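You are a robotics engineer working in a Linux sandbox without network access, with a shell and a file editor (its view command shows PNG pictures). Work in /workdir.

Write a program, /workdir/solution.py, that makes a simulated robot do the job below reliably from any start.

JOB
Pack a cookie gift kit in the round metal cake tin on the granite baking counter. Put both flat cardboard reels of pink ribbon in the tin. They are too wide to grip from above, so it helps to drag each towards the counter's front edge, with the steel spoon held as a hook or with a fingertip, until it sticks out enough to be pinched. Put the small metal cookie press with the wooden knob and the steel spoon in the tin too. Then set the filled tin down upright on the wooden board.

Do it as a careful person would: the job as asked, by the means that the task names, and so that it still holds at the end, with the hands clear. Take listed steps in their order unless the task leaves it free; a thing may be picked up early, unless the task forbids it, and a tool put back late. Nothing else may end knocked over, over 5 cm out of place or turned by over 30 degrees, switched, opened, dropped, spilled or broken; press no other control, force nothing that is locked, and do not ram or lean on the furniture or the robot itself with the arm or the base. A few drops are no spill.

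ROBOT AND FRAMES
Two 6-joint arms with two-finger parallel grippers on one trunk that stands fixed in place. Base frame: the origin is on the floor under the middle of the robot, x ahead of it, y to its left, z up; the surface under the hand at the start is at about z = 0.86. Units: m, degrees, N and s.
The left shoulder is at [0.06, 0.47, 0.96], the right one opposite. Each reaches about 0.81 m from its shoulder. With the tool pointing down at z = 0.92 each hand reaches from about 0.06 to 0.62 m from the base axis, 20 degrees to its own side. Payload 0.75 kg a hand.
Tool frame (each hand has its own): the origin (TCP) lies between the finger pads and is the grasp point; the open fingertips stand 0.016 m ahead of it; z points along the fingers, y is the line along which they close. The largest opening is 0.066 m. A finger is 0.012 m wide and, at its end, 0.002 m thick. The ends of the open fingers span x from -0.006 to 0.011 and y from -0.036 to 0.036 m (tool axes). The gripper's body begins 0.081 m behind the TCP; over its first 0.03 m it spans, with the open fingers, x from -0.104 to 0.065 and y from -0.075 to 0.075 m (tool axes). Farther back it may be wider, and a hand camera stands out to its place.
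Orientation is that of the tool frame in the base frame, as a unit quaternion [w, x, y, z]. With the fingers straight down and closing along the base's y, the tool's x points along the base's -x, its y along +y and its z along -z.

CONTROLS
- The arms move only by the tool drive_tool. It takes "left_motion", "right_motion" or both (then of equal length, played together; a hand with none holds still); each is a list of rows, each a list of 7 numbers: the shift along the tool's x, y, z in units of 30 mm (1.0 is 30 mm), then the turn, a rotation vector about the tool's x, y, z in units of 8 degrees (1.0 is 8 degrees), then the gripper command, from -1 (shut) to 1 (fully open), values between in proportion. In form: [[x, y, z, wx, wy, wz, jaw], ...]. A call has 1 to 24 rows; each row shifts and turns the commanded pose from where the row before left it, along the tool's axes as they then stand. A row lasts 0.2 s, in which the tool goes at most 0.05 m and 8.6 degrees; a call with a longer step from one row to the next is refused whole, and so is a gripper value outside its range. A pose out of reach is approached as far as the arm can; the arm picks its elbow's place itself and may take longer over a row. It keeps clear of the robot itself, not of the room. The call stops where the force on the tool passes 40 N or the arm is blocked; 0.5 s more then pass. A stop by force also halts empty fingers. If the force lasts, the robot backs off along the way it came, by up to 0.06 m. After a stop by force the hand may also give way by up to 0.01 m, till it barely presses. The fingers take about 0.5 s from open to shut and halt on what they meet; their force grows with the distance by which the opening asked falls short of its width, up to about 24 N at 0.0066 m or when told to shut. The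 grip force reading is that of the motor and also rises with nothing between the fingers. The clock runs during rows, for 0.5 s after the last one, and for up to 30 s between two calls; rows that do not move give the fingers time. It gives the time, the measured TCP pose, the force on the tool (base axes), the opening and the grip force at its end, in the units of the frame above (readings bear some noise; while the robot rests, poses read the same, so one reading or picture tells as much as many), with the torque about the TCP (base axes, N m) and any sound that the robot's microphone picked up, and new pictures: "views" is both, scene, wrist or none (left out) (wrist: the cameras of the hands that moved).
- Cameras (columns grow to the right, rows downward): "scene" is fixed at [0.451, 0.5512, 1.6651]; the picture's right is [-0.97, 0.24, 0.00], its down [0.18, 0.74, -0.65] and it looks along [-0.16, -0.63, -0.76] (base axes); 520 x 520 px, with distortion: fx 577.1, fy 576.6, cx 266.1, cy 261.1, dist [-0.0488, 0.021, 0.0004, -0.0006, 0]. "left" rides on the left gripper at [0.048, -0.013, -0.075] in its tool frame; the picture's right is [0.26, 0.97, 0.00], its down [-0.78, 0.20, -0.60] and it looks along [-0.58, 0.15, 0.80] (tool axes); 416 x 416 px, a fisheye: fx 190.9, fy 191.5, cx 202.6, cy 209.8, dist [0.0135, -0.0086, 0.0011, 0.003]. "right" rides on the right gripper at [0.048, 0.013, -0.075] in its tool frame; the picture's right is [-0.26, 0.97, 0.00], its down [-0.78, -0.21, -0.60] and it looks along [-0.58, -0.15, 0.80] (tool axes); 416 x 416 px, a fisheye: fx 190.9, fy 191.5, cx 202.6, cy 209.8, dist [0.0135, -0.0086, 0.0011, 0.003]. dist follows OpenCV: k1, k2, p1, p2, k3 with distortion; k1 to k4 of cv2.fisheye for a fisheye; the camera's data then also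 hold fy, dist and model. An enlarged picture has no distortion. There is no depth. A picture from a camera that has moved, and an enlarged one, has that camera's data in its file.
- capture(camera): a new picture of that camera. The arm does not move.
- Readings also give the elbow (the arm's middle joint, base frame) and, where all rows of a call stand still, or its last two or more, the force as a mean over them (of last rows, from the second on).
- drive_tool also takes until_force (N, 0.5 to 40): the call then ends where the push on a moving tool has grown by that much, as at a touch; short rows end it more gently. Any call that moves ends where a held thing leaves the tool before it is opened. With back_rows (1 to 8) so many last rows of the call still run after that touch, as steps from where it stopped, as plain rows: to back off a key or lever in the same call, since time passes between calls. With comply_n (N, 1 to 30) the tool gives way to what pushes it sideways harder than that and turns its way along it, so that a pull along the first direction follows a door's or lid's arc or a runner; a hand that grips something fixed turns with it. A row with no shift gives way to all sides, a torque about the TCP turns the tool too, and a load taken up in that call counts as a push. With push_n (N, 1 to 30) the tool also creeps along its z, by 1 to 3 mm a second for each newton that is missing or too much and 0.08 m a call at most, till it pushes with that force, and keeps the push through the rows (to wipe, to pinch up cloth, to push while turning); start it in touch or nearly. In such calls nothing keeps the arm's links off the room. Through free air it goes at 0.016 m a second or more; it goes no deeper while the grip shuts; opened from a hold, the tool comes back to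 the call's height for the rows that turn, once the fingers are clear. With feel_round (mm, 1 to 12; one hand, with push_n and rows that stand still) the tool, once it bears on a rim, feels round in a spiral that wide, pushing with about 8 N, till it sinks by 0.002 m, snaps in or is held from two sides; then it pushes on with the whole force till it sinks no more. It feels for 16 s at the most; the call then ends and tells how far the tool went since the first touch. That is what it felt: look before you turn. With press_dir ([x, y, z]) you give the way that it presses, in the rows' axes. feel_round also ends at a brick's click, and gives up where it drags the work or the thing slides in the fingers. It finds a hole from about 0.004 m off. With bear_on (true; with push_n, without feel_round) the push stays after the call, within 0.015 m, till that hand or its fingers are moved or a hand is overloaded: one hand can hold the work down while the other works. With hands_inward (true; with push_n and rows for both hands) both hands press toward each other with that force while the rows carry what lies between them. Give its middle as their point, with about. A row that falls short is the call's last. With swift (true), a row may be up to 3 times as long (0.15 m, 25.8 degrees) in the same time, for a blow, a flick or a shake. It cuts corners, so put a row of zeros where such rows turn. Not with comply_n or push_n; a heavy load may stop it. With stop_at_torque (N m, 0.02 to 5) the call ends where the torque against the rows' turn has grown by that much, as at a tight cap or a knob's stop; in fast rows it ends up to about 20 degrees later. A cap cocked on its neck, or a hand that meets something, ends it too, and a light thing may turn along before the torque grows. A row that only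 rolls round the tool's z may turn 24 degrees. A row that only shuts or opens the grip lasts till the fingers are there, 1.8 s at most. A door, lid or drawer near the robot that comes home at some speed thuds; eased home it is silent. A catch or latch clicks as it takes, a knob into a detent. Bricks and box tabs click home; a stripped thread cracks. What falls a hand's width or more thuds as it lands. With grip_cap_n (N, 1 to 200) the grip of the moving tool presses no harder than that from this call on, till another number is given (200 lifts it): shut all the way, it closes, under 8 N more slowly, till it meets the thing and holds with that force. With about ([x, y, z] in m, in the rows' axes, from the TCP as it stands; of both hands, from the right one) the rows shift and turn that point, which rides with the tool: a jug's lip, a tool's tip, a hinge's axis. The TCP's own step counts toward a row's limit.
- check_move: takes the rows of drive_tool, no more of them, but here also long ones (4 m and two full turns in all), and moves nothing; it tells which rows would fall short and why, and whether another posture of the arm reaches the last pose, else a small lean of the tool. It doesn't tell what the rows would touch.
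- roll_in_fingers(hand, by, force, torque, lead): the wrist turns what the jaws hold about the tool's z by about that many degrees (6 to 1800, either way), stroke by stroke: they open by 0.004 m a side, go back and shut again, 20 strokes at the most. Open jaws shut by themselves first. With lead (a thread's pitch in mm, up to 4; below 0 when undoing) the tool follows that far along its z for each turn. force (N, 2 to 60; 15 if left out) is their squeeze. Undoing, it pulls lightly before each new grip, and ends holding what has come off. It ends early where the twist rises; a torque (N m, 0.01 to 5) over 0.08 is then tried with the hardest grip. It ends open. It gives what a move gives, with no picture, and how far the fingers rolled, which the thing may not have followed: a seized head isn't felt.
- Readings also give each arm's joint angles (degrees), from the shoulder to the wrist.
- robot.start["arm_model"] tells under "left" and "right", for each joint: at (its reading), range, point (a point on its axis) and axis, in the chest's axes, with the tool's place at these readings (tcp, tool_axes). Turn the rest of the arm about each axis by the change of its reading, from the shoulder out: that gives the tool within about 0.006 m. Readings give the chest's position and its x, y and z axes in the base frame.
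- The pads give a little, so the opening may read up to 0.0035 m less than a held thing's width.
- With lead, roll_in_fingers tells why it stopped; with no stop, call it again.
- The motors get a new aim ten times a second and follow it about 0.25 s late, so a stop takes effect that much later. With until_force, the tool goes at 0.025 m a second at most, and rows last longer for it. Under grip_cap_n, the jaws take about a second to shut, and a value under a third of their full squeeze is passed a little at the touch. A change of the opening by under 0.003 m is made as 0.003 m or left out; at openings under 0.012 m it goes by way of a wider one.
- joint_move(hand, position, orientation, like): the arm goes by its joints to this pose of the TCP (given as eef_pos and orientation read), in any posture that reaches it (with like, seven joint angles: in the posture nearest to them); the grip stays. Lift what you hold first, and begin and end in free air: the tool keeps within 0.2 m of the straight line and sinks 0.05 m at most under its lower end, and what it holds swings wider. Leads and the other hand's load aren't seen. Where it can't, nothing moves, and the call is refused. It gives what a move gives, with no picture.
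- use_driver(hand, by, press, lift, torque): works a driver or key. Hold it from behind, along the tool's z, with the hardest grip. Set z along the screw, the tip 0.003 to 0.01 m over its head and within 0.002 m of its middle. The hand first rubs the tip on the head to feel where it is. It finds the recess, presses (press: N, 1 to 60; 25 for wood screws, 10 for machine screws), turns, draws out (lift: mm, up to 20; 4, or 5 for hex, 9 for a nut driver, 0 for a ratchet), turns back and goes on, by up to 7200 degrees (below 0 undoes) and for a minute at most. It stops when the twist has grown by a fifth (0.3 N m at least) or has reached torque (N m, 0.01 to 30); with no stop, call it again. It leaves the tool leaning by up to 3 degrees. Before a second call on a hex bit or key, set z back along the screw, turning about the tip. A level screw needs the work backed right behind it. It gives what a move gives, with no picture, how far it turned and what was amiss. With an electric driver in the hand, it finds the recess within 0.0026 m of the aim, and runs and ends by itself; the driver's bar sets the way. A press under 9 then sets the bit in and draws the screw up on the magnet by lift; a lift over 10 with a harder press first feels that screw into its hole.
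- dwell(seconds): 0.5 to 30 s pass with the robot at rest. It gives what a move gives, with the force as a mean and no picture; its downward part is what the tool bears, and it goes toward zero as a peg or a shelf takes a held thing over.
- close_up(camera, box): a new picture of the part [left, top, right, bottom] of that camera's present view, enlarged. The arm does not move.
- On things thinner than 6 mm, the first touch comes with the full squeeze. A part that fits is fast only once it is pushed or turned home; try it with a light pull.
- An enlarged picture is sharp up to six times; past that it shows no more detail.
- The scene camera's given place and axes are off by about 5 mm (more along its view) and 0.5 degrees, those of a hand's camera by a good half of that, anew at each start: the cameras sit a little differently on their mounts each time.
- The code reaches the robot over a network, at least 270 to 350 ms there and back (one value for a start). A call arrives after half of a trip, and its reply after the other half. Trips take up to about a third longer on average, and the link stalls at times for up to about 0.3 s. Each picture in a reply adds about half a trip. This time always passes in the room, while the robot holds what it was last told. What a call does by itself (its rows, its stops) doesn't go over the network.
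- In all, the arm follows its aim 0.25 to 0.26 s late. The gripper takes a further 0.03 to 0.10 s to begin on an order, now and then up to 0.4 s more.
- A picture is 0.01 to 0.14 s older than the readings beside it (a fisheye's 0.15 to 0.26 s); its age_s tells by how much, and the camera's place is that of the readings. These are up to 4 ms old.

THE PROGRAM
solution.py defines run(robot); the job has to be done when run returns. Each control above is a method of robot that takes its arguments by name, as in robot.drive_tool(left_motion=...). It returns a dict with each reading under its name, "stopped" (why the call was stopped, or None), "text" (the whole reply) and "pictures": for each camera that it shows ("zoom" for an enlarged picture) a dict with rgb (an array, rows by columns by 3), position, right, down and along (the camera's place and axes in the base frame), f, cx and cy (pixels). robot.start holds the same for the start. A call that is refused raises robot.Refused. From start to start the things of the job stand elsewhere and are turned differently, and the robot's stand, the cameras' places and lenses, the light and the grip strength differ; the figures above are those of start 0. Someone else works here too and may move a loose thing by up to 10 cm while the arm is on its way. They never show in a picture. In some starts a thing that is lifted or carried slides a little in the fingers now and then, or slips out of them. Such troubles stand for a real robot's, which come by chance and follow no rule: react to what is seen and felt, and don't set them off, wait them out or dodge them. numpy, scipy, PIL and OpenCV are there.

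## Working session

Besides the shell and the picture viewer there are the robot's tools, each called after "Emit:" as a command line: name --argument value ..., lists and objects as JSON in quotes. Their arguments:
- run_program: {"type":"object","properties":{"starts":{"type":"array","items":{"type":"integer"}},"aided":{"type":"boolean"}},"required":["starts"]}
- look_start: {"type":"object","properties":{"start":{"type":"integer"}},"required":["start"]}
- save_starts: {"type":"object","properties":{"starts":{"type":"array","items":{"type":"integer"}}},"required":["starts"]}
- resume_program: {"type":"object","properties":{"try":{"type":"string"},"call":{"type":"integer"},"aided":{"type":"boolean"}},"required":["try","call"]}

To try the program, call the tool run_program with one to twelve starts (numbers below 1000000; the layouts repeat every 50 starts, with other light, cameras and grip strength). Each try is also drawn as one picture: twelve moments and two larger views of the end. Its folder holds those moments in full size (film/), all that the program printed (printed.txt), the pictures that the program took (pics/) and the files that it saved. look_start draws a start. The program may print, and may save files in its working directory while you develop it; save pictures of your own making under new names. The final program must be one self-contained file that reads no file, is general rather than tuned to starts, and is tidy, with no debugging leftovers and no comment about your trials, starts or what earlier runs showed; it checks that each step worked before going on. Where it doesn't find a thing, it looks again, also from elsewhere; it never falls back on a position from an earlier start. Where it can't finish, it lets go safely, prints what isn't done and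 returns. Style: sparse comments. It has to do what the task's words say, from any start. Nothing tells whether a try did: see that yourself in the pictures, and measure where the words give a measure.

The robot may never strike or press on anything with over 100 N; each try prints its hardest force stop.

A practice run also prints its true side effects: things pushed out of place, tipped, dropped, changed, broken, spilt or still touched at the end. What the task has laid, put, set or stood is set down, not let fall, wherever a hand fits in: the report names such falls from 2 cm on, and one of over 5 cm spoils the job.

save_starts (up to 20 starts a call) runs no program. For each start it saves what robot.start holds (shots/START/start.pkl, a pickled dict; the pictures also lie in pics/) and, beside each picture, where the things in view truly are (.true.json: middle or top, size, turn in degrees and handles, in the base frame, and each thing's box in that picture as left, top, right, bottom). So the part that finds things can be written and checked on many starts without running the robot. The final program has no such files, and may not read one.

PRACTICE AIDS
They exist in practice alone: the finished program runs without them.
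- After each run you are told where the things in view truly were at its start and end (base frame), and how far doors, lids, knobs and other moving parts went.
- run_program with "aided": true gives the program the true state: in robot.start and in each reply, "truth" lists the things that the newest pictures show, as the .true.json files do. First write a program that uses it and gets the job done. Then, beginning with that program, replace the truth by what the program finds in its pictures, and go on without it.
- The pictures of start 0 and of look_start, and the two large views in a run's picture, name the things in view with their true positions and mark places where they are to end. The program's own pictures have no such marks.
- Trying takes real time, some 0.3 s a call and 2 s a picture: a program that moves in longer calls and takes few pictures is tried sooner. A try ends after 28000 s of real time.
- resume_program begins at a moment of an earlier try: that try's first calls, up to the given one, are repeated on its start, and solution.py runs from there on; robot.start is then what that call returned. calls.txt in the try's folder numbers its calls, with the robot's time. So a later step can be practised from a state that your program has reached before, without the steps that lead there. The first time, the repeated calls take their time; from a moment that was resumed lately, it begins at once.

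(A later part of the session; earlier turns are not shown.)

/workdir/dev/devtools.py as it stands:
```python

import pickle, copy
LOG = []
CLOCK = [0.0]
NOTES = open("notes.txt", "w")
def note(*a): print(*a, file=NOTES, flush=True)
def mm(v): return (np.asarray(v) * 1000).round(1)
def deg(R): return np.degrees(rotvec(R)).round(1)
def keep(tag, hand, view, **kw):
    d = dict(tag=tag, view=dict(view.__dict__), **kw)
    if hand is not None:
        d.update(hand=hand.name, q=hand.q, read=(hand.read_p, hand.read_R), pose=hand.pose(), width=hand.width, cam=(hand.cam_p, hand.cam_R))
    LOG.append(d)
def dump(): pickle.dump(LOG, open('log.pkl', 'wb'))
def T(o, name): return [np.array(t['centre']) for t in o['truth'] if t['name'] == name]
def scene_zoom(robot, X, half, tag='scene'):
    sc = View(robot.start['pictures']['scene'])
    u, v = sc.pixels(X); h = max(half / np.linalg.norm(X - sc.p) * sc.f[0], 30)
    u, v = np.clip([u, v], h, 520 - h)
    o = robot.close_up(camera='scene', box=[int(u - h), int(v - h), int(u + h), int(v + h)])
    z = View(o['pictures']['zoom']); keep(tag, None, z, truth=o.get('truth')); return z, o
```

Emit:
run_program --starts '[0]' --aided true

```text
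start 0: the program ran to its end; ended at 266 s after 131 calls; force stops 0; side effects: none; picture: runs/009_start0/film.png
truly, at the start (base frame, m): ribbon reel middle [0.353, -0.025, 0.871], turned 112.0 degrees; round cake tin middle [0.516, -0.17, 0.89], turned -97.0 degrees; ribbon reel middle [0.334, -0.157, 0.871], turned -60.0 degrees; star cookie press middle [0.443, 0.02, 0.88], turned 90.0 degrees; table spoon middle [0.35, 0.07, 0.863], turned -180.0 degrees; wooden spice board middle [0.5, 0.16, 0.866], turned -180.0 degrees; dish of apricot glaze middle [0.42, -0.37, 0.873], turned 90.0 degrees; stand mixer bowl middle [0.54, 0.331, 0.954], turned -90.0 degrees; stand mixer tilt head middle [0.597, 0.35, 1.15], turned to -0.0 degrees (shut 0.0, open 55.0)
truly, at the end (base frame, m): ribbon reel middle [0.395, -0.082, 0.874], turned 143.0 degrees; round cake tin middle [0.389, -0.126, 0.89], turned -104.0 degrees; ribbon reel middle [0.409, -0.154, 0.874], turned -42.0 degrees; star cookie press middle [0.443, 0.02, 0.88], turned 90.0 degrees; table spoon middle [0.35, 0.07, 0.863], turned -180.0 degrees; wooden spice board middle [0.5, 0.16, 0.866], turned -180.0 degrees; dish of apricot glaze middle [0.42, -0.37, 0.873], turned 90.0 degrees; kitchen scale tare button middle [0.654, -0.025, 0.879], slid to -0.0 (shut 0.0, open 0.002); baking counter second drawer middle [0.458, -0.26, 0.716], slid to 0.0 (shut 0.0, open 0.38); plain layer gateau middle [0.7, -0.33, 0.978], turned 90.0 degrees; icing turntable plate middle [0.7, -0.33, 0.946], turned to 0.0 degrees (shut 0.0, open 360.0); pastry brush middle [0.42, -0.5, 0.866], turned -180.0 degrees; icing turntable middle [0.7, -0.33, 0.9], turned -90.0 degrees; kitchen scale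 middle [0.74, 0.03, 0.869], turned -90.0 degrees
truly, parts that move: stand mixer tilt head turns from 0 (shut) to 55 (open) degrees: -0 at the start, -0 to -0 on the way, -0 at the end; baking counter first drawer slides from 0 (shut) to 380 (open) mm: 0 at the start, 0 to 0 on the way, 0 at the end; stand mixer speed dial turns from 0 (shut) to 120 (open) degrees: 0 at the start, 0 to 0 on the way, 0 at the end; kitchen scale tare button slides from 0 (shut) to 2 (open) mm: -0 at the start, -0 to -0 on the way, -0 at the end; stand mixer whisk turns from 0 (shut) to 360 (open) degrees: 0 at the start, 0 to 0 on the way, 0 at the end; icing turntable plate turns from 0 (shut) to 360 (open) degrees: 0 at the start, 0 to 0 on the way, 0 at the end; baking counter second drawer slides from 0 (shut) to 380 (open) mm: 0 at the start, 0 to 0 on the way, 0 at the end
TROUBLE the tin is out of reach
```

```bash
cd /workdir && ls && ls src dev runs && wc -l src/*.py dev/*.py && cat build.sh && cat runs/009_start0/notes.txt
```

```text
__pycache__
build.sh
camlib.py
dev
pics
reg0.py
runs
shots
solution.py
src
start0
summ.py
dev:
base.py
cam_part.py
devtools.py
e1.py
e2.py
e3.py
e4.py
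e5.py
e6.py
e7.py
fitfinger.py
offline.py
plotlib.py
show.py

runs:
003_start18
004_start18
004_start8
005_start1
005_start2
006_start1
006_start13
006_start16
006_start19
006_start26
006_start7
007_start0
008_start0
009_start0

src:
00_head.py
10_view.py
15_find.py
17_room.py
20_arm.py
25_hand.py
30_job.py
40_steps.py
   90 src/00_head.py
  192 src/10_view.py
  258 src/15_find.py
   53 src/17_room.py
   57 src/20_arm.py
  310 src/25_hand.py
  179 src/30_job.py
  469 src/40_steps.py
   39 dev/base.py
   32 dev/cam_part.py
   21 dev/devtools.py
   30 dev/e1.py
   25 dev/e2.py
   24 dev/e3.py
   27 dev/e4.py
    8 dev/e5.py
   23 dev/e6.py
   13 dev/e7.py
   61 dev/fitfinger.py
   19 dev/offline.py
   10 dev/plotlib.py
    7 dev/show.py
 1947 total
#!/bin/sh
cd /workdir; cat src/00_head.py dev/devtools.py $(ls src/*.py | tail -n +2) $1 > solution.py; python3 -m py_compile solution.py
right camera [ 46.1  13.5 -72.7] 1.2093873
left camera [ 47.5 -14.1 -71. ] 1.1788883
right move [ 0.1  -0.27  1.12] err [0.7 0.5 4. ] [ 1.  -0.3 -0.2] F [2.5 9.5 5.5] w 0.066 0.2
left move [0.1  0.27 1.12] err [-3.1  1.6  0.2] [-1.1 -0.5  0.1] F [ 3.8 -9.8  7.5] w 0.066 0.1
left move [0.3  0.15 1.08] err [-2.   0.2 -1.6] [-0.3 -0.  -0.2] F [-9.5 11.7 -8.8] w 0.066 0.1
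left look 0 85 pos [0.299  0.1505 1.0814] surprise [-1.   0.7  3.4] [0.4 3.1 1. ] hidden [-1.   0.7  3.4] [0.4 3.1 1. ]
left move [0.42 0.06 1.06] err [-2.  -0.7 -1. ] [0.1 0.3 0. ] F [-7.5  7.9 -2.2] w 0.066 0.1
left look 1 118 pos [0.418  0.0567 1.0604] surprise [-1.5 -1.8  0.7] [-0.1  0.3  0.3] hidden [-0.8  0.5 -0.1] [0.1 3.4 1.4]
left move [0.33 0.07 1.08] err [ 2.8 -1.2 -3.9] [0.2 0.  0. ] F [ 1.2 -0.2 -8.1] w 0.066 0.1
left look 2 130 pos [0.3327 0.0694 1.0763] surprise [ 0.7  0.8 -0.5] [-0.3 -0.  -0.1] hidden [-0.5  1.6  2.6] [0.4 3.2 0.9]
left camera [ 47.5 -14.1 -70.9] 1.1916715
left move [0.1  0.27 1.12] err [ 1.4 -0.5  1.2] [-1.  -0.4 -0. ] F [  3.3 -10.6   7.5] w 0.066 0.0
right move [ 0.36 -0.3   1.08] err [-3.9  1.8 -1.8] [0.3 0.5 0.1] F [-11.6  -5.1  -5.1] w 0.066 0.0
right look 3 125 pos [ 0.3531 -0.3047  1.083 ] surprise [-4.6 -6.3  5.1] [-0.  -1.5 -0.9] hidden [-4.6 -6.3  5.1] [-0.  -1.5 -0.9]
right move [ 0.47 -0.18  1.06] err [-1.1 -3.5 -2.6] [ 0.   0.4 -0.3] F [-15.5 -11.8  -7.6] w 0.066 0.0
right look 4 125 pos [ 0.4672 -0.1808  1.0531] surprise [-3.1  1.4 -4.8] [ 0.3 -0.2 -0. ] hidden [-6.2 -5.2  4. ] [ 0.5 -1.6 -1. ]
right move [ 0.34 -0.08  1.08] err [ 2.2 -0.8  1. ] [ 0.3 -0.1 -0.2] F [-15.7 -20.  -12.7] w 0.066 0.1
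right look 5 138 pos [ 0.3432 -0.0768  1.0823] surprise [1.4 3.  0.8] [-0.  -0.1 -0.1] hidden [-6.2 -1.9  3.5] [ 0.7 -1.6 -1.3]
right camera [ 46.2  13.6 -73.2] 1.2193596
edge (np.float32(1.7044762), poly1d([0.006, 0.266]))
survey [0.006 0.266] [('tin', array([ 0.5116, -0.1789]), 0.16, 0), ('board', array([0.493, 0.152]), 1.55, 0), ('press', array([0.4353, 0.0134]), np.float64(0.21), 0), ('spoon', array([0.3363, 0.0638]), 1.92, 180), ('reel', array([ 0.348 , -0.0325]), np.float64(0.24), 0), ('reel', array([ 0.3284, -0.1631]), np.float64(0.2), 0)]
===== pack_reel
slide 0.05134587878787883 [[ 0.3284 -0.1631]
 [ 0.277  -0.1631]] -0.027345878787878808
right move [ 0.3414 -0.1631  0.958 ] err [ 1.3  3.3 -3.9] [-0.3  0.3 -0.3] F [12.3 14.6 -0.4] w 0.066 0.0
right look 7 170 pos [ 0.3415 -0.1621  0.9523] surprise [-1.  -1.2 -0.6] [0.1 0.1 0.3] hidden [-6.3 -3.3  2.6] [ 0.6 -1.7 -0.6]
  seen reel [ 0.3481 -0.0326] 0.27 gone 0.1
  seen reel [ 0.3284 -0.1648] 0.63 gone 1.8
right jaws 0 w 0.0 18.4 pos [ 0.3421 -0.1627  0.9527] F [ 6.3  6.1 -3.9]
right move [ 0.3415 -0.1648  0.907 ] err [ 0.8 -1.9  4.2] [ 0.4 -0.4 -0.1] F [0.8 2.2 6.2] w 0.0 18.5
right move [ 0.3415 -0.1648  0.907 ] err [ 0.1 -1.  -0.2] [ 0.1 -0.  -0. ] F [-9.5 -9.7  0.1] w 0.0 18.7
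right move [ 0.3415 -0.1648  0.894 ] err [-0.3 -0.2  6.5] [-0.  -0.1  0. ] F [ 5.2  4.9 19.1] w 0.0 19.0
right move [ 0.29   -0.1631  0.894 ] err [1.2 1.4 6.2] [ 0.7 -0.5 -0.2] F [11.4 11.   2.9] w 0.0 19.3
right move [ 0.2913 -0.1617  0.9602] err [-1.8  0.9  0.2] [ 0.1  0.1 -0.3] F [ 0.6  0.3 -9.2] w 0.0 18.8
right jaws 0.066 w 0.0656 0.0 pos [ 0.2895 -0.161   0.961 ] F [-1.  -2.  -0.1]
right look 8 123 pos [ 0.2896 -0.1604  0.9611] surprise [0.1 0.5 0. ] [ 0.  -0.  -0.1] hidden [-6.5 -2.2  2.9] [ 0.8 -1.6 -0.7]
  seen reel [ 0.2783 -0.1612] 0.55 gone 0.3
===== pack_reel
slide 0.0012422000000000821 [[ 0.2783 -0.1612]
 [ 0.277  -0.1612]] 0.02275779999999994
right move [ 0.2095 -0.1582  0.9459] err [-0.7  0.1  2.1] [ 0.3 -0.1  0.1] F [2.1 2.8 4.4] w 0.0656 0.1
right look 9 143 pos [ 0.2057 -0.157   0.9482] surprise [-2.5  1.2  0.3] [0.2 0.5 0.3] hidden [-16.    2.5   1.5] [1.7 0.9 1.5]
  seen reel [ 0.2775 -0.1618] 0.24 gone 1.0
  seen reel [ 0.3456 -0.0352] 0.05 gone 3.6
right jaws 0.064 w 0.0656 0.0 pos [ 0.2055 -0.1573  0.9481] F [ 1.6 -0.1  4.8]
right move [ 0.2278 -0.1582  0.8927] err [0.4 0.3 1.4] [-0.1 -0.2  0.3] F [-1.1  2.5  5.2] w 0.0656 0.0
right move [ 0.2552 -0.1582  0.8805] err [ 0.6 -0.3 -0.1] [0.  0.2 0. ] F [ -2.8 -10.6   6.3] w 0.0656 0.1
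right jaws 0 w 0.0281 24.0 pos [ 0.2544 -0.1574  0.8786] F [ -7.4 -10.5   4.6]
right move [ 0.2552 -0.1582  0.9305] err [ 0.1 -0.6 -1.7] [ 0.1  0.6 -0.5] F [  1.7  -0.6 -10.9] w 0.0214 24.2
right look 10 177 pos [ 0.2551 -0.1591  0.93  ] surprise [-0.2 -0.6  0.2] [ 0.2 -0.   0.2] hidden [-15.7   1.8   1.4] [1.8 0.9 1.7]
held [ 4.1  0.  33.1]
lay (np.int64(0), 22.971698285804486, 10) 0.014326259331781391
right move [ 0.5201 -0.1709  1.0084] err [ 0.1  2.  -1.3] [0.9 0.6 0.2] F [-15.9 -10.5  -5.3] w 0.0214 23.3
right look 11 135 pos [ 0.5211 -0.1694  1.0054] surprise [-0.1 -1.1 -1.4] [-0.7  0.3 -0. ] hidden [-7.3 -4.9  4.6] [ 0.4 -1.1 -0.4]
right move [ 0.4858 -0.1617  1.0202] err [ 1.3 -1.4  1.1] [-0.5 -0.3 -0.5] F [-19.5 -14.5  -8.5] w 0.0214 23.7
right look 12 120 pos [ 0.4868 -0.1633  1.0221] surprise [ 0.5 -0.4  0.6] [0.1 0.1 0. ] hidden [-6.1 -5.8  2.8] [ 0.2 -1.2 -0.8]
  seen tin [ 0.5106 -0.1786] 0.26 gone 1.0
  seen press [0.4359 0.0141] 0.08 gone 1.0
right move [ 0.5211 -0.1694  1.0054] err [-3.1  1.5 -7.1] [-0.5  1.1  0.4] F [18.4 14.3  2.3] w 0.0214 23.6
right look 13 130 pos [ 0.5172 -0.1684  0.9978] surprise [-0.8  0.7  0.3] [-0.3 -0.1 -0.1] hidden [-7.6 -4.4  5.4] [ 0.3 -1.1 -0.4]
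held [ 4.2  0.  30.6]
right move [ 0.5203 -0.17    0.9962] err [ 0.1 -0.1  0.1] [ 0.4 -0.3 -0.1] F [18.5 13.   1.9] w 0.0213 23.2
right move [ 0.5203 -0.17    0.9382] err [0.  0.2 3.8] [ 0.3 -0.5 -0. ] F [2.4 1.3 6.7] w 0.0213 23.4
right move [ 0.5203 -0.17    0.9382] err [ 0.  -0.8 -0.3] [-0.3 -0.1  0. ] F [-14.3 -11.1  -2. ] w 0.0213 22.9
right move [ 0.5203 -0.17    0.9262] err [0.1 0.1 0.9] [-0.  -0.  -0.1] F [1.2 1.6 6.4] w 0.0213 23.4
right jaws 0.066 w 0.066 0.1 pos [ 0.5203 -0.1698  0.9267] F [-1.9 -2.1 -1.1]
right move [ 0.5    -0.1799  0.9025] err [-0.7  0.3  1.1] [ 0.3 -0.3 -0.1] F [-16.4 -10.6  -2.1] w 0.0658 0.0
right move [ 0.5    -0.1799  0.9725] err [-0.7 -0.4 -4.2] [-0.   0.1 -0.2] F [-0.1  0.6 -8.3] w 0.0658 0.0
right move [ 0.4947 -0.1571  1.0202] err [ 1.7 -2.6  1.3] [ 0.3 -0.5 -0.6] F [-20.  -14.3  -8.6] w 0.0658 0.1
right look 14 125 pos [ 0.4965 -0.1593  1.0212] surprise [ 0.1  0.1 -0.9] [ 0.1 -0.1  0. ] hidden [-6.9 -5.1  2.2] [ 0.1 -1.4 -0.9]
  seen tin [ 0.5105 -0.1783] 0.35 gone 0.4
  seen reel [ 0.3491 -0.0337] 0.1 gone 1.5
  seen reel [ 0.5219 -0.1758] 0.44 gone 2.0
  seen press [0.4359 0.0144] 0.08 gone 1.1
  seen board [0.498 0.147] 1.33 gone 7.1
right move [ 0.5245 -0.1743  0.961 ] err [-1.6  2.2 -0.6] [-0.3  0.2  0.2] F [-23.5 -14.   -5.7] w 0.0658 0.0
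right look 15 115 pos [ 0.5237 -0.1711  0.9605] surprise [0.6 1.  0.5] [ 0.2 -0.3 -0.1] hidden [-7.  -4.9  0.9] [-0.  -1.8 -1.2]
  seen tin [ 0.511  -0.1782] 0.28 gone 0.6
  seen reel [ 0.5216 -0.1756] 0.66 gone 0.4
right jaws 0 w 0.0 17.2 pos [ 0.5244 -0.1718  0.9609] F [-19.8 -12.7  -5.1]
right move [ 0.5242 -0.1741  0.91  ] err [-3.2 -0.4 -6.5] [-0.4  0.9 -0.3] F [29.1 19.1  1.2] w 0.0 17.7
right move [ 0.5242 -0.1741  0.91  ] err [1.  0.7 0.9] [ 0.3 -0.1  0.2] F [-1.   0.  -8.2] w 0.0 17.6
right move [ 0.5242 -0.1741  0.897 ] err [ 0.7 -1.2  5.2] [ 0.4 -0.6 -0.2] F [ 8.4  4.7 -3.4] w 0.0 17.4
right move [ 0.5419 -0.2164  0.897 ] err [-0.2  0.2  5.3] [ 0.1 -0.5 -0.2] F [21.3 12.8  1.3] w 0.0 18.0
right move [ 0.5416 -0.2162  0.9623] err [ 0.4 -3.1  0.2] [-0.4 -0.3 -0.2] F [-20.7 -10.3  -7.4] w 0.0 17.5
right jaws 0.066 w 0.0656 0.0 pos [ 0.5419 -0.2195  0.965 ] F [-9.9 -5.1 -3.6]
right look 16 157 pos [ 0.5414 -0.2202  0.9656] surprise [-0.5 -0.7  0.6] [0.2 0.  0.1] hidden [-7.  -6.2  1.7] [ 0.1 -1.7 -1. ]
  seen tin [ 0.5106 -0.1784] 0.24 gone 0.5
  seen reel [ 0.5326 -0.2062] 0.58 gone 13.3
===== pack_reel
slide 0.07027910000000004 [[ 0.3481 -0.0326]
 [ 0.2778 -0.0326]] -0.04627910000000002
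right move [ 0.3611 -0.0326  0.958 ] err [ 1.2 -4.   8.9] [ 0.5 -0.9  0.1] F [-16.4 -22.   -7.1] w 0.0656 0.1
right look 17 186 pos [ 0.3639 -0.0348  0.9671] surprise [1.8 1.3 0.4] [ 0.  -0.1  0.1] hidden [-6.7 -1.7  2.4] [ 0.9 -1.7 -0.9]
  seen reel [ 0.3484 -0.032 ] 0.56 gone 0.7
right jaws 0 w 0.0 18.5 pos [ 0.3637 -0.034   0.967 ] F [3.9 3.9 5. ]
right move [ 0.3614 -0.032   0.907 ] err [-1.3  1.5  0.6] [-0.1 -0.2 -0.1] F [2.  2.7 5.9] w 0.0 19.3
right move [ 0.3614 -0.032   0.907 ] err [ 0.   0.5 -0.1] [-0.1  0.  -0.3] F [ 1.5  2.7 -3.9] w 0.0 18.9
right move [ 0.3614 -0.032   0.894 ] err [1.2 0.1 5.6] [0.3 0.  0.4] F [ 7.7 12.2 17.3] w 0.0 19.3
right move [ 0.2908 -0.0326  0.894 ] err [ 6.2 -2.8  6.1] [ 0.6 -0.9 -0.2] F [13.  18.4  6. ] w 0.0 19.5
right move [ 0.297  -0.0354  0.9601] err [-0.5 -0.9 -5.9] [-0.6  0.1  0.3] F [ 0.3  0.8 -9.2] w 0.0 19.1
right jaws 0.066 w 0.066 0.1 pos [ 0.2964 -0.0364  0.9548] F [3.1 4.8 3.6]
right look 18 128 pos [ 0.2962 -0.0361  0.9544] surprise [-0.2  0.2 -0.3] [ 0. -0.  0.] hidden [-7.3 -0.5  2.5] [ 1.1 -1.6 -0.7]
  seen reel [ 0.2831 -0.0345] 0.59 gone 1.3
  seen reel [ 0.5306 -0.2044] 0.05 gone 2.7
  seen press [0.4341 0.0123] 0.13 gone 1.6
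===== pack_reel
slide 0.0053498571428572395 [[ 0.2831 -0.0345]
 [ 0.2778 -0.0345]] 0.018650142857142782
right move [ 0.2103 -0.0315  0.9477] err [ 2.1 -2.7 -1.6] [-0.6  0.4  0.4] F [2.2 1.9 4.5] w 0.066 0.1
right look 19 140 pos [ 0.2116 -0.0338  0.9469] surprise [-0.7  0.4  0.9] [ 0.2  0.6 -0. ] hidden [-14.8   3.2   3.2] [1.8 0.6 1.5]
  seen reel [ 0.2825 -0.0353] 0.23 gone 1.0
right jaws 0.064 w 0.066 0.1 pos [ 0.2116 -0.0341  0.9466] F [1.1 0.4 4.2]
right move [ 0.2285 -0.0315  0.8946] err [ 2.4 -0.6  2.8] [-0.1 -0.3  0.1] F [-1.6 -9.2  4.9] w 0.066 0.0
right move [ 0.2285 -0.0315  0.8946] err [ 0.7  0.  -0.6] [ 0.1  0.1 -0.2] F [  0.7 -13.9   4.6] w 0.066 0.1
right move [ 0.2559 -0.0315  0.8824] err [-3.   0.4 -0.2] [ 0.   0.3 -0.1] F [ -2.6 -13.1   5.5] w 0.066 0.1
right jaws 0 w 0.025 23.3 pos [ 0.2536 -0.0295  0.8823] F [-0.2 -8.6  4.7]
right move [ 0.2559 -0.0315  0.9324] err [-3.6  0.3 -4.7] [-0.4  0.3  0.1] F [ 0.9  0.1 -9.8] w 0.0214 21.0
right look 20 204 pos [ 0.2523 -0.0315  0.928 ] surprise [ 0.  -0.5 -0.6] [-0.  -0.2  0.1] hidden [-14.6   2.5   2.3] [1.7 0.5 1.7]
held [ 4.5  0.  38.8]
lay (np.int64(38), 38.043058914901835, 10) 0.00031066987035208334
right move [ 0.4796 -0.1499  1.0133] err [-3.7  5.1 -0.7] [0.4 0.8 0.1] F [1.7 0.7 6. ] w 0.0213 20.1
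right look 21 80 pos [ 0.4743 -0.1462  1.0089] surprise [-1.3 -1.5 -2.5] [-0.6 -0.2  0. ] hidden [-7.9 -4.7  3.6] [ 0.3 -1.3 -0.5]
  seen reel [ 0.5312 -0.2062] 0.41 gone 1.3
  seen press [0.4358 0.0089] 0.08 gone 3.7
right move [ 0.485  -0.1957  1.0168] err [ 1.1 -0.4 -2.2] [ 0.4 -0.1 -0.1] F [-20.  -11.6  -8.6] w 0.0211 19.7
right look 22 116 pos [ 0.4888 -0.1948  1.017 ] surprise [2.4 1.2 2.2] [-0.4 -0.3  0. ] hidden [-4.8 -4.5  2.4] [-0.6 -1.9 -0.9]
  seen tin [ 0.5122 -0.1784] 0.24 gone 1.6
right move [ 0.4743 -0.1462  1.0089] err [-0.5 -0.5 -4.5] [-0.4  0.4 -0.1] F [16.6 12.1  2.6] w 0.0211 19.9
right look 23 85 pos [ 0.4709 -0.1485  1.0026] surprise [-2.5 -2.  -2. ] [0.5 0.3 0.1] hidden [-8.1 -5.4  3.8] [ 0.5 -1.3 -0.4]
held [ 3.4  0.  44.5]
right move [ 0.4796 -0.1524  1.0083] err [-0.9 -0.4 -0.2] [-0.1  0.2  0.2] F [ 2.8  2.9 -6.4] w 0.0211 19.9
right move [ 0.4796 -0.1524  0.9503] err [ 1.3 -0.6  6.8] [ 0.1 -0.6  0.1] F [1.4 0.8 6.2] w 0.0211 20.1
right move [ 0.4796 -0.1524  0.9503] err [-0.8  0.7  0.1] [0.2 0.2 0. ] F [2.1 0.7 5.5] w 0.0211 19.5
right move [ 0.4796 -0.1524  0.9383] err [-0.1 -0.3  0.9] [0.2 0.  0. ] F [0.7 1.7 7. ] w 0.0211 20.1
right jaws 0.066 w 0.0656 0.1 pos [ 0.4792 -0.1523  0.9389] F [1.2 0.8 0.7]
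right move [ 0.4676 -0.1623  0.9025] err [4.6 2.3 9.5] [ 1.  -1.5 -0. ] F [-10.1  -9.4   4. ] w 0.0648 0.0
right move [ 0.4676 -0.1623  0.9725] err [-0.   0.3 -4.2] [-0.2 -0.1 -0. ] F [ 1.3  0.9 -8.7] w 0.0655 0.1
right move [ 0.4662 -0.1294  1.0168] err [2.1 0.8 0.8] [ 0.6 -0.6 -0.5] F [-20.6 -17.1  -9.1] w 0.0655 0.0
right look 24 137 pos [ 0.4698 -0.1263  1.0202] surprise [1.8 2.1 1.8] [-0.4  0.1 -0.1] hidden [-6.2 -3.6  1.9] [-0.3 -1.5 -1. ]
  seen tin [ 0.5091 -0.1783] 0.22 gone 3.1
  seen reel [ 0.5319 -0.205 ] 0.35 gone 1.4
  seen reel [ 0.4902 -0.1491] 0.33 gone 9.0
right move [ 0.4899 -0.1492  0.9613] err [-2.   0.2 -8.2] [-1.   1.   0.5] F [20.4 16.4  1.9] w 0.0655 0.0
right look 25 105 pos [ 0.4874 -0.1501  0.9525] surprise [-0.5 -0.7 -0.7] [ 0.7 -0.2 -0.2] hidden [-6.5 -4.4  2.7] [ 0.5 -1.6 -0.7]
  seen tin [ 0.5088 -0.1791] 0.29 gone 0.9
  seen reel [ 0.4901 -0.1502] 0.44 gone 1.1
  seen press [0.4355 0.01  ] 0.12 gone 2.6
right jaws 0 w 0.0 19.3 pos [ 0.488  -0.1506  0.9527] F [15.1 11.7 -0.1]
right move [ 0.4897 -0.1503  0.9103] err [-0.   0.9  7.5] [ 0.3 -0.2 -0.3] F [2.2 1.4 6.3] w 0.0 19.6
right move [ 0.4897 -0.1503  0.9103] err [-1.1 -0.5  0.1] [-0.  -0.2  0.2] F [1.3 3.1 6. ] w 0.0 19.2
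right move [ 0.4897 -0.1503  0.8973] err [ 1.7 -0.4  6.6] [ 0.4 -0.6  0. ] F [ 3.8  4.3 13.3] w 0.0 19.5
right move [ 0.5139 -0.1297  0.8973] err [ 3.1 -0.2  6.3] [ 0.7 -0.6 -0.1] F [-19.6 -16.3   2.3] w 0.0 19.0
right move [ 0.517  -0.1299  0.9636] err [ 0.7  2.1 -8.4] [ 0.1  0.4 -0.3] F [ 0.2  0.6 -7.8] w 0.0 18.8
right jaws 0.066 w 0.066 0.0 pos [ 0.5171 -0.1282  0.9556] F [-12.3  -9.2  -5.8]
right look 26 118 pos [ 0.5171 -0.1277  0.9561] surprise [-0.2  0.4  0.2] [-0.  -0.1 -0. ] hidden [-6.8 -4.2  2.7] [ 0.5 -1.7 -0.9]
  seen tin [ 0.5141 -0.1727] 0.18 gone 8.3
  seen reel [ 0.5361 -0.2002] 0.33 gone 1.9
  seen reel [ 0.5155 -0.1289] 0.36 gone 9.2
===== pack_press
carry right (array([ 0.38, -0.12]), (-146.78283009395474, 90, 0), 0)
right move [ 0.5163 -0.2036  1.0168] err [ 1.3  1.1 -1.6] [ 0.5 -0.1 -0.3] F [-23.7 -13.1 -10. ] w 0.066 0.0
right look 27 133 pos [ 0.5177 -0.2034  1.0152] surprise [-0.3 -0.6 -0.3] [-0.4 -0.3  0.2] hidden [-6.8 -5.7  1.1] [-0.3 -2.1 -1. ]
  seen tin [ 0.5144 -0.1735] 0.31 gone 0.8
  seen reel [ 0.5362 -0.2004] 0.38 gone 0.2
  seen reel [ 0.5167 -0.1292] 0.31 gone 1.2
right move [ 0.4416 -0.2248  0.962 ] err [-1.7 -1.8 -1.1] [-0.4  0.5 -0.1] F [17.5 10.2  2.1] w 0.066 0.0
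right look 28 154 pos [ 0.4394 -0.2272  0.9597] surprise [ 0.9 -0.3 -0.4] [ 0.1  0.1 -0.1] hidden [-5.4 -5.7  1.5] [-0.2 -2.  -0.6]
  seen reel [ 0.5165 -0.1298] 0.3 gone 0.7
right jaws 0.03 w 0.0299 0.1 pos [ 0.439  -0.2275  0.96  ] F [18.6 10.7  2.2]
right move [ 0.4416 -0.2248  0.947 ] err [-1.4 -2.7  1.5] [ 0.1 -0.4  0.3] F [4.2 1.9 5.7] w 0.0299 0.0
right move [ 0.4416 -0.2248  0.947 ] err [1.5 0.3 1.1] [ 0.2 -0.1 -0.2] F [-15.6  -9.1  -3.7] w 0.0299 0.0
right move [ 0.4416 -0.2248  0.902 ] err [-1.2  1.   2.8] [ 0.1 -0.  -0. ] F [3.5 0.8 5.3] w 0.0299 0.0
right jaws 0 w 0.0031 24.3 pos [ 0.4393 -0.2229  0.9021] F [2.1 2.2 4.9]
right look 29 131 pos [ 0.4391 -0.2217  0.9022] surprise [-0.1  1.2  0.1] [-0.1 -0.1  0.2] hidden [-5.8 -4.4  1.5] [-0.2 -2.1 -0.2]
right move [ 0.4416 -0.2248  0.937 ] err [-2.8  1.1 -5.7] [-0.3  0.8  0. ] F [  0.5   1.5 -11.4] w 0.0024 23.7
right look 30 116 pos [ 0.4388 -0.2241  0.9323] surprise [-0.1 -0.1  0.3] [-0.1 -0.1 -0.1] hidden [-5.7 -4.6  1.8] [-0.3 -2.2 -0.4]
right move [ 0.3072 -0.1713  0.937 ] err [ 2.  -0.5  3.8] [-0.2 -0.5  0. ] F [12.5 14.2 -2.3] w 0.0024 23.6
right move [ 0.3072 -0.1713  0.937 ] err [1.8 0.3 3.9] [-0.  -0.4  0. ] F [ 0.1 -0.2  1.4] w 0.0024 23.9
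right move [ 0.3072 -0.1713  0.937 ] err [0.  0.4 1.4] [ 0.2 -0.2 -0.1] F [-0.1 -2.4  2.4] w 0.0024 23.7
right look 31 45 pos [ 0.3044 -0.1704  0.9381] surprise [-2.4  0.5  0.8] [-0.2 -1.7  0. ] hidden [-8.7 -1.8  3.3] [ 0.1 -3.8 -0.3]
right move [ 0.3072 -0.1713  0.901 ] err [-1.1  0.8  2.1] [-0.1  0.1 -0. ] F [-2.1 -0.4  9.3] w 0.0031 23.9
right look 32 40 pos [ 0.3146 -0.1734  0.8956] surprise [ 8.5 -3.  -7.6] [ 2.9 11.3 -0.6] hidden [-0.3 -5.  -4.6] [ 2.9  7.5 -0.9]
right jaws 0.026 w 0.0262 0.1 pos [ 0.3145 -0.1735  0.8955] F [1.9 2.5 1. ]
right move [ 0.3072 -0.1713  0.962 ] err [-0.9  1.9  2.4] [ 0.3  0.4 -0.2] F [ 2.9  1.1 -8.6] w 0.0262 0.0
right jaws 0.066 w 0.066 0.0 pos [ 0.3065 -0.1692  0.9647] F [0.8 1.6 1.1]
right move [ 0.3822 -0.1509  1.0168] err [-2.3  0.7  0.8] [0.6 0.4 0. ] F [-11.3 -13.3  -6.6] w 0.066 0.1
right look 33 127 pos [ 0.375  -0.1474  1.0261] surprise [-5.9  2.4  7.9] [-2.6 -9.4  0.3] hidden [-6.3 -2.6  4.2] [ 0.5 -2.  -0.6]
  seen tin [ 0.3838 -0.1337] 0.31 gone 14.2
  seen reel [ 0.402  -0.1609] 0.26 gone 3.6
  seen reel [ 0.3903 -0.0897] 0.32 gone 4.4
===== pack_press
```

```bash
cd /workdir && cat src/00_head.py src/30_job.py
```

```text
"""Pack two ribbon reels, a cookie press and a spoon in a cake tin, and set the tin on the board."""
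import functools
import itertools

import cv2
import numpy as np
from scipy.ndimage import distance_transform_edt, map_coordinates
from scipy.optimize import least_squares, minimize
from scipy.spatial.transform import Rotation

TOP = 0.86
UP = np.array([0.0, 0.0, 1.0])
DOWN = np.diag([-1.0, 1.0, -1.0])
MAX_OPEN = 0.066
TIP = 0.016
FINGERTIP = np.array([0.003, 0.0, TIP])

REEL_R, REEL_H, RIBBON_R = 0.036, 0.022, 0.0315
TIN_R, TIN_H, TIN_FLOOR = 0.090, 0.060, 0.003
PRESS_R, PRESS_H, STAR_H, KNOB_R = 0.030, 0.040, 0.012, 0.011
SPOON_L, BOWL_L, BOWL_W = 0.19, 0.06, 0.04
BOARD_L, BOARD_W, BOARD_H = 0.23, 0.14, 0.012


class Trouble(Exception):
    """A step did not work out."""


class Moved(Trouble):
    """A thing is not where the step was planned for."""


def unit(v):
    v = np.asarray(v, float)
    return v / np.linalg.norm(v, axis=-1, keepdims=True)


def turn(axis, degrees):
    return cv2.Rodrigues(np.asarray(axis, float) * np.radians(degrees))[0]


def rotvec(R):
    return Rotation.from_matrix(R).as_rotvec()


def heading(degrees):
    a = np.radians(degrees)
    return np.stack([np.cos(a), np.sin(a), np.zeros_like(a)], -1)


def bearing(v):
    return float(np.degrees(np.arctan2(v[1], v[0])))


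def wrap(degrees):
    return (degrees + 180) % 360 - 180


def at(xy, z):
    return np.array([xy[0], xy[1], z], float)


def apart(a, b):
    return float(np.hypot(a[0] - b[0], a[1] - b[1]))


def angle_about(axis, a, b):
    a, b = a - axis * (a @ axis), b - axis * (b @ axis)
    return float(np.degrees(np.arctan2(axis @ np.cross(a, b), a @ b)))


def tool_frame(yaw, lean=0.0, roll=0.0):
    """Fingers down, then leaning toward the heading `yaw`, then rolled about themselves."""
    return turn(UP, yaw) @ turn([0, -1, 0], lean) @ DOWN @ turn(UP, roll)


def choose(options, room, enough, least):
    """The first option with enough room, else the roomiest one above `least`, else None."""
    best = None
    for option in options:
        r = room(option)
        if r >= enough:
            return option
        if r > least:
            best, least = option, r
    return best


def blur(image, sigma):
    return cv2.GaussianBlur(image, (0, 0), sigma)


# ---------------------------------------------------------------- what is where

class Scene:
    """What the cameras have shown of the counter."""
    PARK = np.array([0.10, 0.27, 1.12])

    def __init__(self, robot):
        self.robot = robot
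        self.counter = Counter()
        self.hands = self.right, self.left = [Hand(robot, name, self.counter) for name in ("right", "left")]
        self.edge = self.clutter = self.tin = self.board = self.press = self.spoon = None
        self.reels = []
        self.tin_base = TOP

    def in_tin(self, xy):
        return self.tin is not None and apart(xy, self.tin.xy) < TIN_R

    def level(self, xy):
        return self.tin_base + TIN_FLOOR if self.in_tin(xy) else TOP

    def contents(self):
        return [thing for thing in (*self.reels, self.press, self.spoon) if thing and self.in_tin(thing.xy)]

    def shift_tin(self, xy, turned=0.0):
        for thing in self.contents():
            thing.xy, thing.yaw = xy + turn(UP, turned)[:2, :2] @ (thing.xy - self.tin.xy), thing.yaw + turned
            thing.sure = 0
        self.tin.xy = np.array(xy)

    def prisms(self, *without):
        prisms = [prism(reel.xy, self.level(reel.xy) + REEL_H, REEL_R) for reel in self.reels if reel not in without]
        if self.tin and self.tin not in without:
            prisms.append(prism(self.tin.xy, self.tin_base + TIN_H, TIN_R, hollow=True))
        if self.board and self.board not in without:
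            prisms.append(prism(self.board.xy, TOP + BOARD_H, 0, (BOARD_L / 2, BOARD_W / 2), self.board.yaw))
        if self.press and self.press not in without:
            xy, base = self.press.xy, self.level(self.press.xy)
            prisms += [prism(xy, base + STAR_H, PRESS_R), prism(xy, base + PRESS_H, KNOB_R)]
        if self.spoon and self.spoon not in without:
            xy, yaw, base = self.spoon.xy, self.spoon.yaw, self.level(self.spoon.xy)
            slope = 0.36 * self.in_tin(xy)
            for s, radius in ((0.065, BOWL_W / 2), (0.02, 0.006), (-0.015, 0.006), (-0.05, 0.006), (-0.08, 0.006)):
                prisms.append(prism(xy + s * heading(yaw)[:2], base + 0.008 + slope * (0.1 - s), radius, (0.012, 0), yaw))
        return prisms

    def obstacles(self, *without, counter=True):
        prisms = self.prisms(*without) + [prism((-0.1, 0), 0.81, 0, (0.27, 0.62))]
        if counter:
            yaw = -np.degrees(np.arctan(self.edge[1]))
            prisms.append(prism(at((self.edge(0), 0), 0) + 0.5 * heading(yaw), TOP, 0, (0.5, 2), yaw))
        return Obstacles(prisms, self.clutter)

    def parking(self, hand):
        return self.PARK * [1, hand.side, 1], DOWN

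    def park(self, hand):
        if np.linalg.norm(hand.pose()[0] - self.parking(hand)[0]) < 0.04:
            return
        if self.clutter:
            hand.travel(self.obstacles(), *self.parking(hand))
        else:
            hand.follow([self.parking(hand)], 0.04)

    def go(self, hand, p, R, *without):
        self.park(self.left if hand is self.right else self.right)
        if self.clutter:
            hand.travel(self.obstacles(*without), p, R)
        else:
            hand.follow([(p, R)], 0.04)

    def map_counter(self):
        scene = View(self.robot.start["pictures"]["scene"])
        self.counter.add(scene, 0.3)
        for hands in ((), self.hands):
            for hand in hands:
                self.park(hand)
            for y in (-0.22, 0.12):
                middle = np.array([0.41, y, TOP])
                half = min(0.27 * scene.f[0] / np.linalg.norm(middle - scene.p), scene.size / 2)
                u, v = np.clip(scene.pixels(middle), half, scene.size - half)
                box = [int(u - half), int(v - half), int(u + half), int(v + half)]
                self.counter.add(View(self.robot.close_up(camera="scene", box=box)["pictures"]["zoom"]))

    def survey(self):
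        """Look over the whole counter with both hands, and find everything anew."""
        views = []
        for hand, stops in ((self.left, ((0.30, 0.15, 1.08, 0), (0.42, 0.06, 1.06, 18), (0.33, 0.07, 1.08, 0))),
                            (self.right, ((0.36, -0.30, 1.08, 0), (0.47, -0.18, 1.06, 12), (0.34, -0.08, 1.08, 0)))):
            for x, y, z, lean in stops:
                self.go(hand, np.array([x, y, z]), tool_frame(-25 * hand.side * (lean > 0), lean))
                view = hand.look()
                hand.open_views.append(view)
                if view.located:
                    self.counter.add(view)
                    views.append(view)
            hand.calibrate()
        self.edge = self.edge or find_edge(views)

        def best(find, *more):
            return max((thing for view in views for thing in find(view, *more)), key=lambda t: t.sure, default=None)

        self.tin, self.board = best(find_tin, self.tin_base), best(find_board)
        self.press = best(find_press, self.level)
        self.spoon = best(find_spoon, self.edge)
        self.reels = []
        for reel in sorted((reel for view in views for reel in find_reels(view, self.level)), key=lambda t: -t.sure):
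            if len(self.reels) < 2 and all(apart(reel.xy, other.xy) > 0.05 for other in self.reels):
                self.reels.append(reel)
        self.clutter = Clutter(views, self.edge, Obstacles(self.prisms() + [prism(self.tin.xy, TOP, TIN_R)]))
        note("survey", self.edge.c, [(n, t.xy.round(4), round(t.sure, 2), round(t.yaw)) for n, t in (("tin", self.tin), ("board", self.board), ("press", self.press), ("spoon", self.spoon), *(("reel", r) for r in self.reels))])  #DEV
        LOG.append(dict(tag="clutter", height=self.clutter.height))  #DEV

    def observe(self, hand, *wanted):
        """Look, and bring up to date what is in view. Returns the things that were seen."""
        view, seen = hand.look(), []
        self.view = view
        if not view.located:
            return seen

        def update(things, sightings, clearly):
            pairs = sorted(itertools.product(things, sightings), key=lambda pair: apart(pair[0].xy, pair[1].xy))
            for thing, sighting in pairs:
                gone = apart(thing.xy, sighting.xy)
                if thing in seen or sighting not in sightings or gone > (0.16 if sighting.sure > clearly else 0.012):
                    continue
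                sightings.remove(sighting)
                seen.append(thing)
                if sighting.sure > 0.6 * thing.sure or (gone > 0.007 and sighting.sure > clearly):
                    if thing is self.tin and gone > 0.007:
                        self.shift_tin(sighting.xy)
                    thing.xy, thing.yaw, thing.sure = sighting.xy, sighting.yaw, sighting.sure
                note("  seen", self.name_of(thing), sighting.xy.round(4), round(sighting.sure, 2), "gone", mm(gone))  #DEV

        update([self.tin], find_tin(view, self.tin_base), 0.05)
        update(self.reels, find_reels(view, self.level), 0.12)
        update([self.press] if self.press else [], find_press(view, self.level), 0.15)
        update([self.board], [board for board in find_board(view) if board.sure > 1.25], 0)
        if self.spoon in wanted:
            update([self.spoon], [spoon for spoon in find_spoon(view, self.edge) if spoon.sure > 1.3], 1.5)
        return seen

    def name_of(self, thing):
        return next((name for name in ("tin", "board", "press", "spoon") if getattr(self, name) is thing), "reel")

    def look_down_on(self, hand, thing, height):
        obstacles, now = self.obstacles(), hand.pose()[1]

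        def pose(R):
            return at(thing.xy, TOP + height) + height * ([0, 0, -1] - unit(R @ [-0.08, 0, 1])) * [1, 1, 0] - R @ hand.cam_p, R

        frames = sorted(((lean + 0.1 * np.degrees(np.linalg.norm(rotvec(now.T @ R))), R)
                         for lean, yaw, roll in itertools.product((0, 10, 20, 30, 40), range(-60, 61, 30), (0, -90, 90))
                         for R in [tool_frame(yaw, lean, roll)]), key=lambda pair: pair[0])
        view = choose([pose(R) for _, R in frames], lambda pose: hand.gap(obstacles, *pose, load=hand.load), 0.02, 0.005)
        if view is None:
            return []
        self.go(hand, *view)
        return self.observe(hand, thing)

    def find_again(self, hand, thing):
        for height in (0.23, 0.30):
            seen = self.look_down_on(hand, thing, height)
            if thing in seen:
                return seen
        raise Trouble("the %s is not to be seen" % self.name_of(thing))

    def confirm(self, hand, thing, within=0.008):
        """Look from where the hand stands, and go on only if the thing lies where it was expected."""
        xy, yaw = thing.xy, thing.yaw
        if thing not in self.observe(hand, thing):
            here = hand.pose()
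            self.find_again(hand, thing)
            if apart(xy, thing.xy) < within:
                self.go(hand, *here)
                hand.look()
        if apart(xy, thing.xy) > within or (thing is self.spoon and abs(wrap(thing.yaw - yaw)) > 8):
            raise Moved("the %s has moved" % self.name_of(thing))
```

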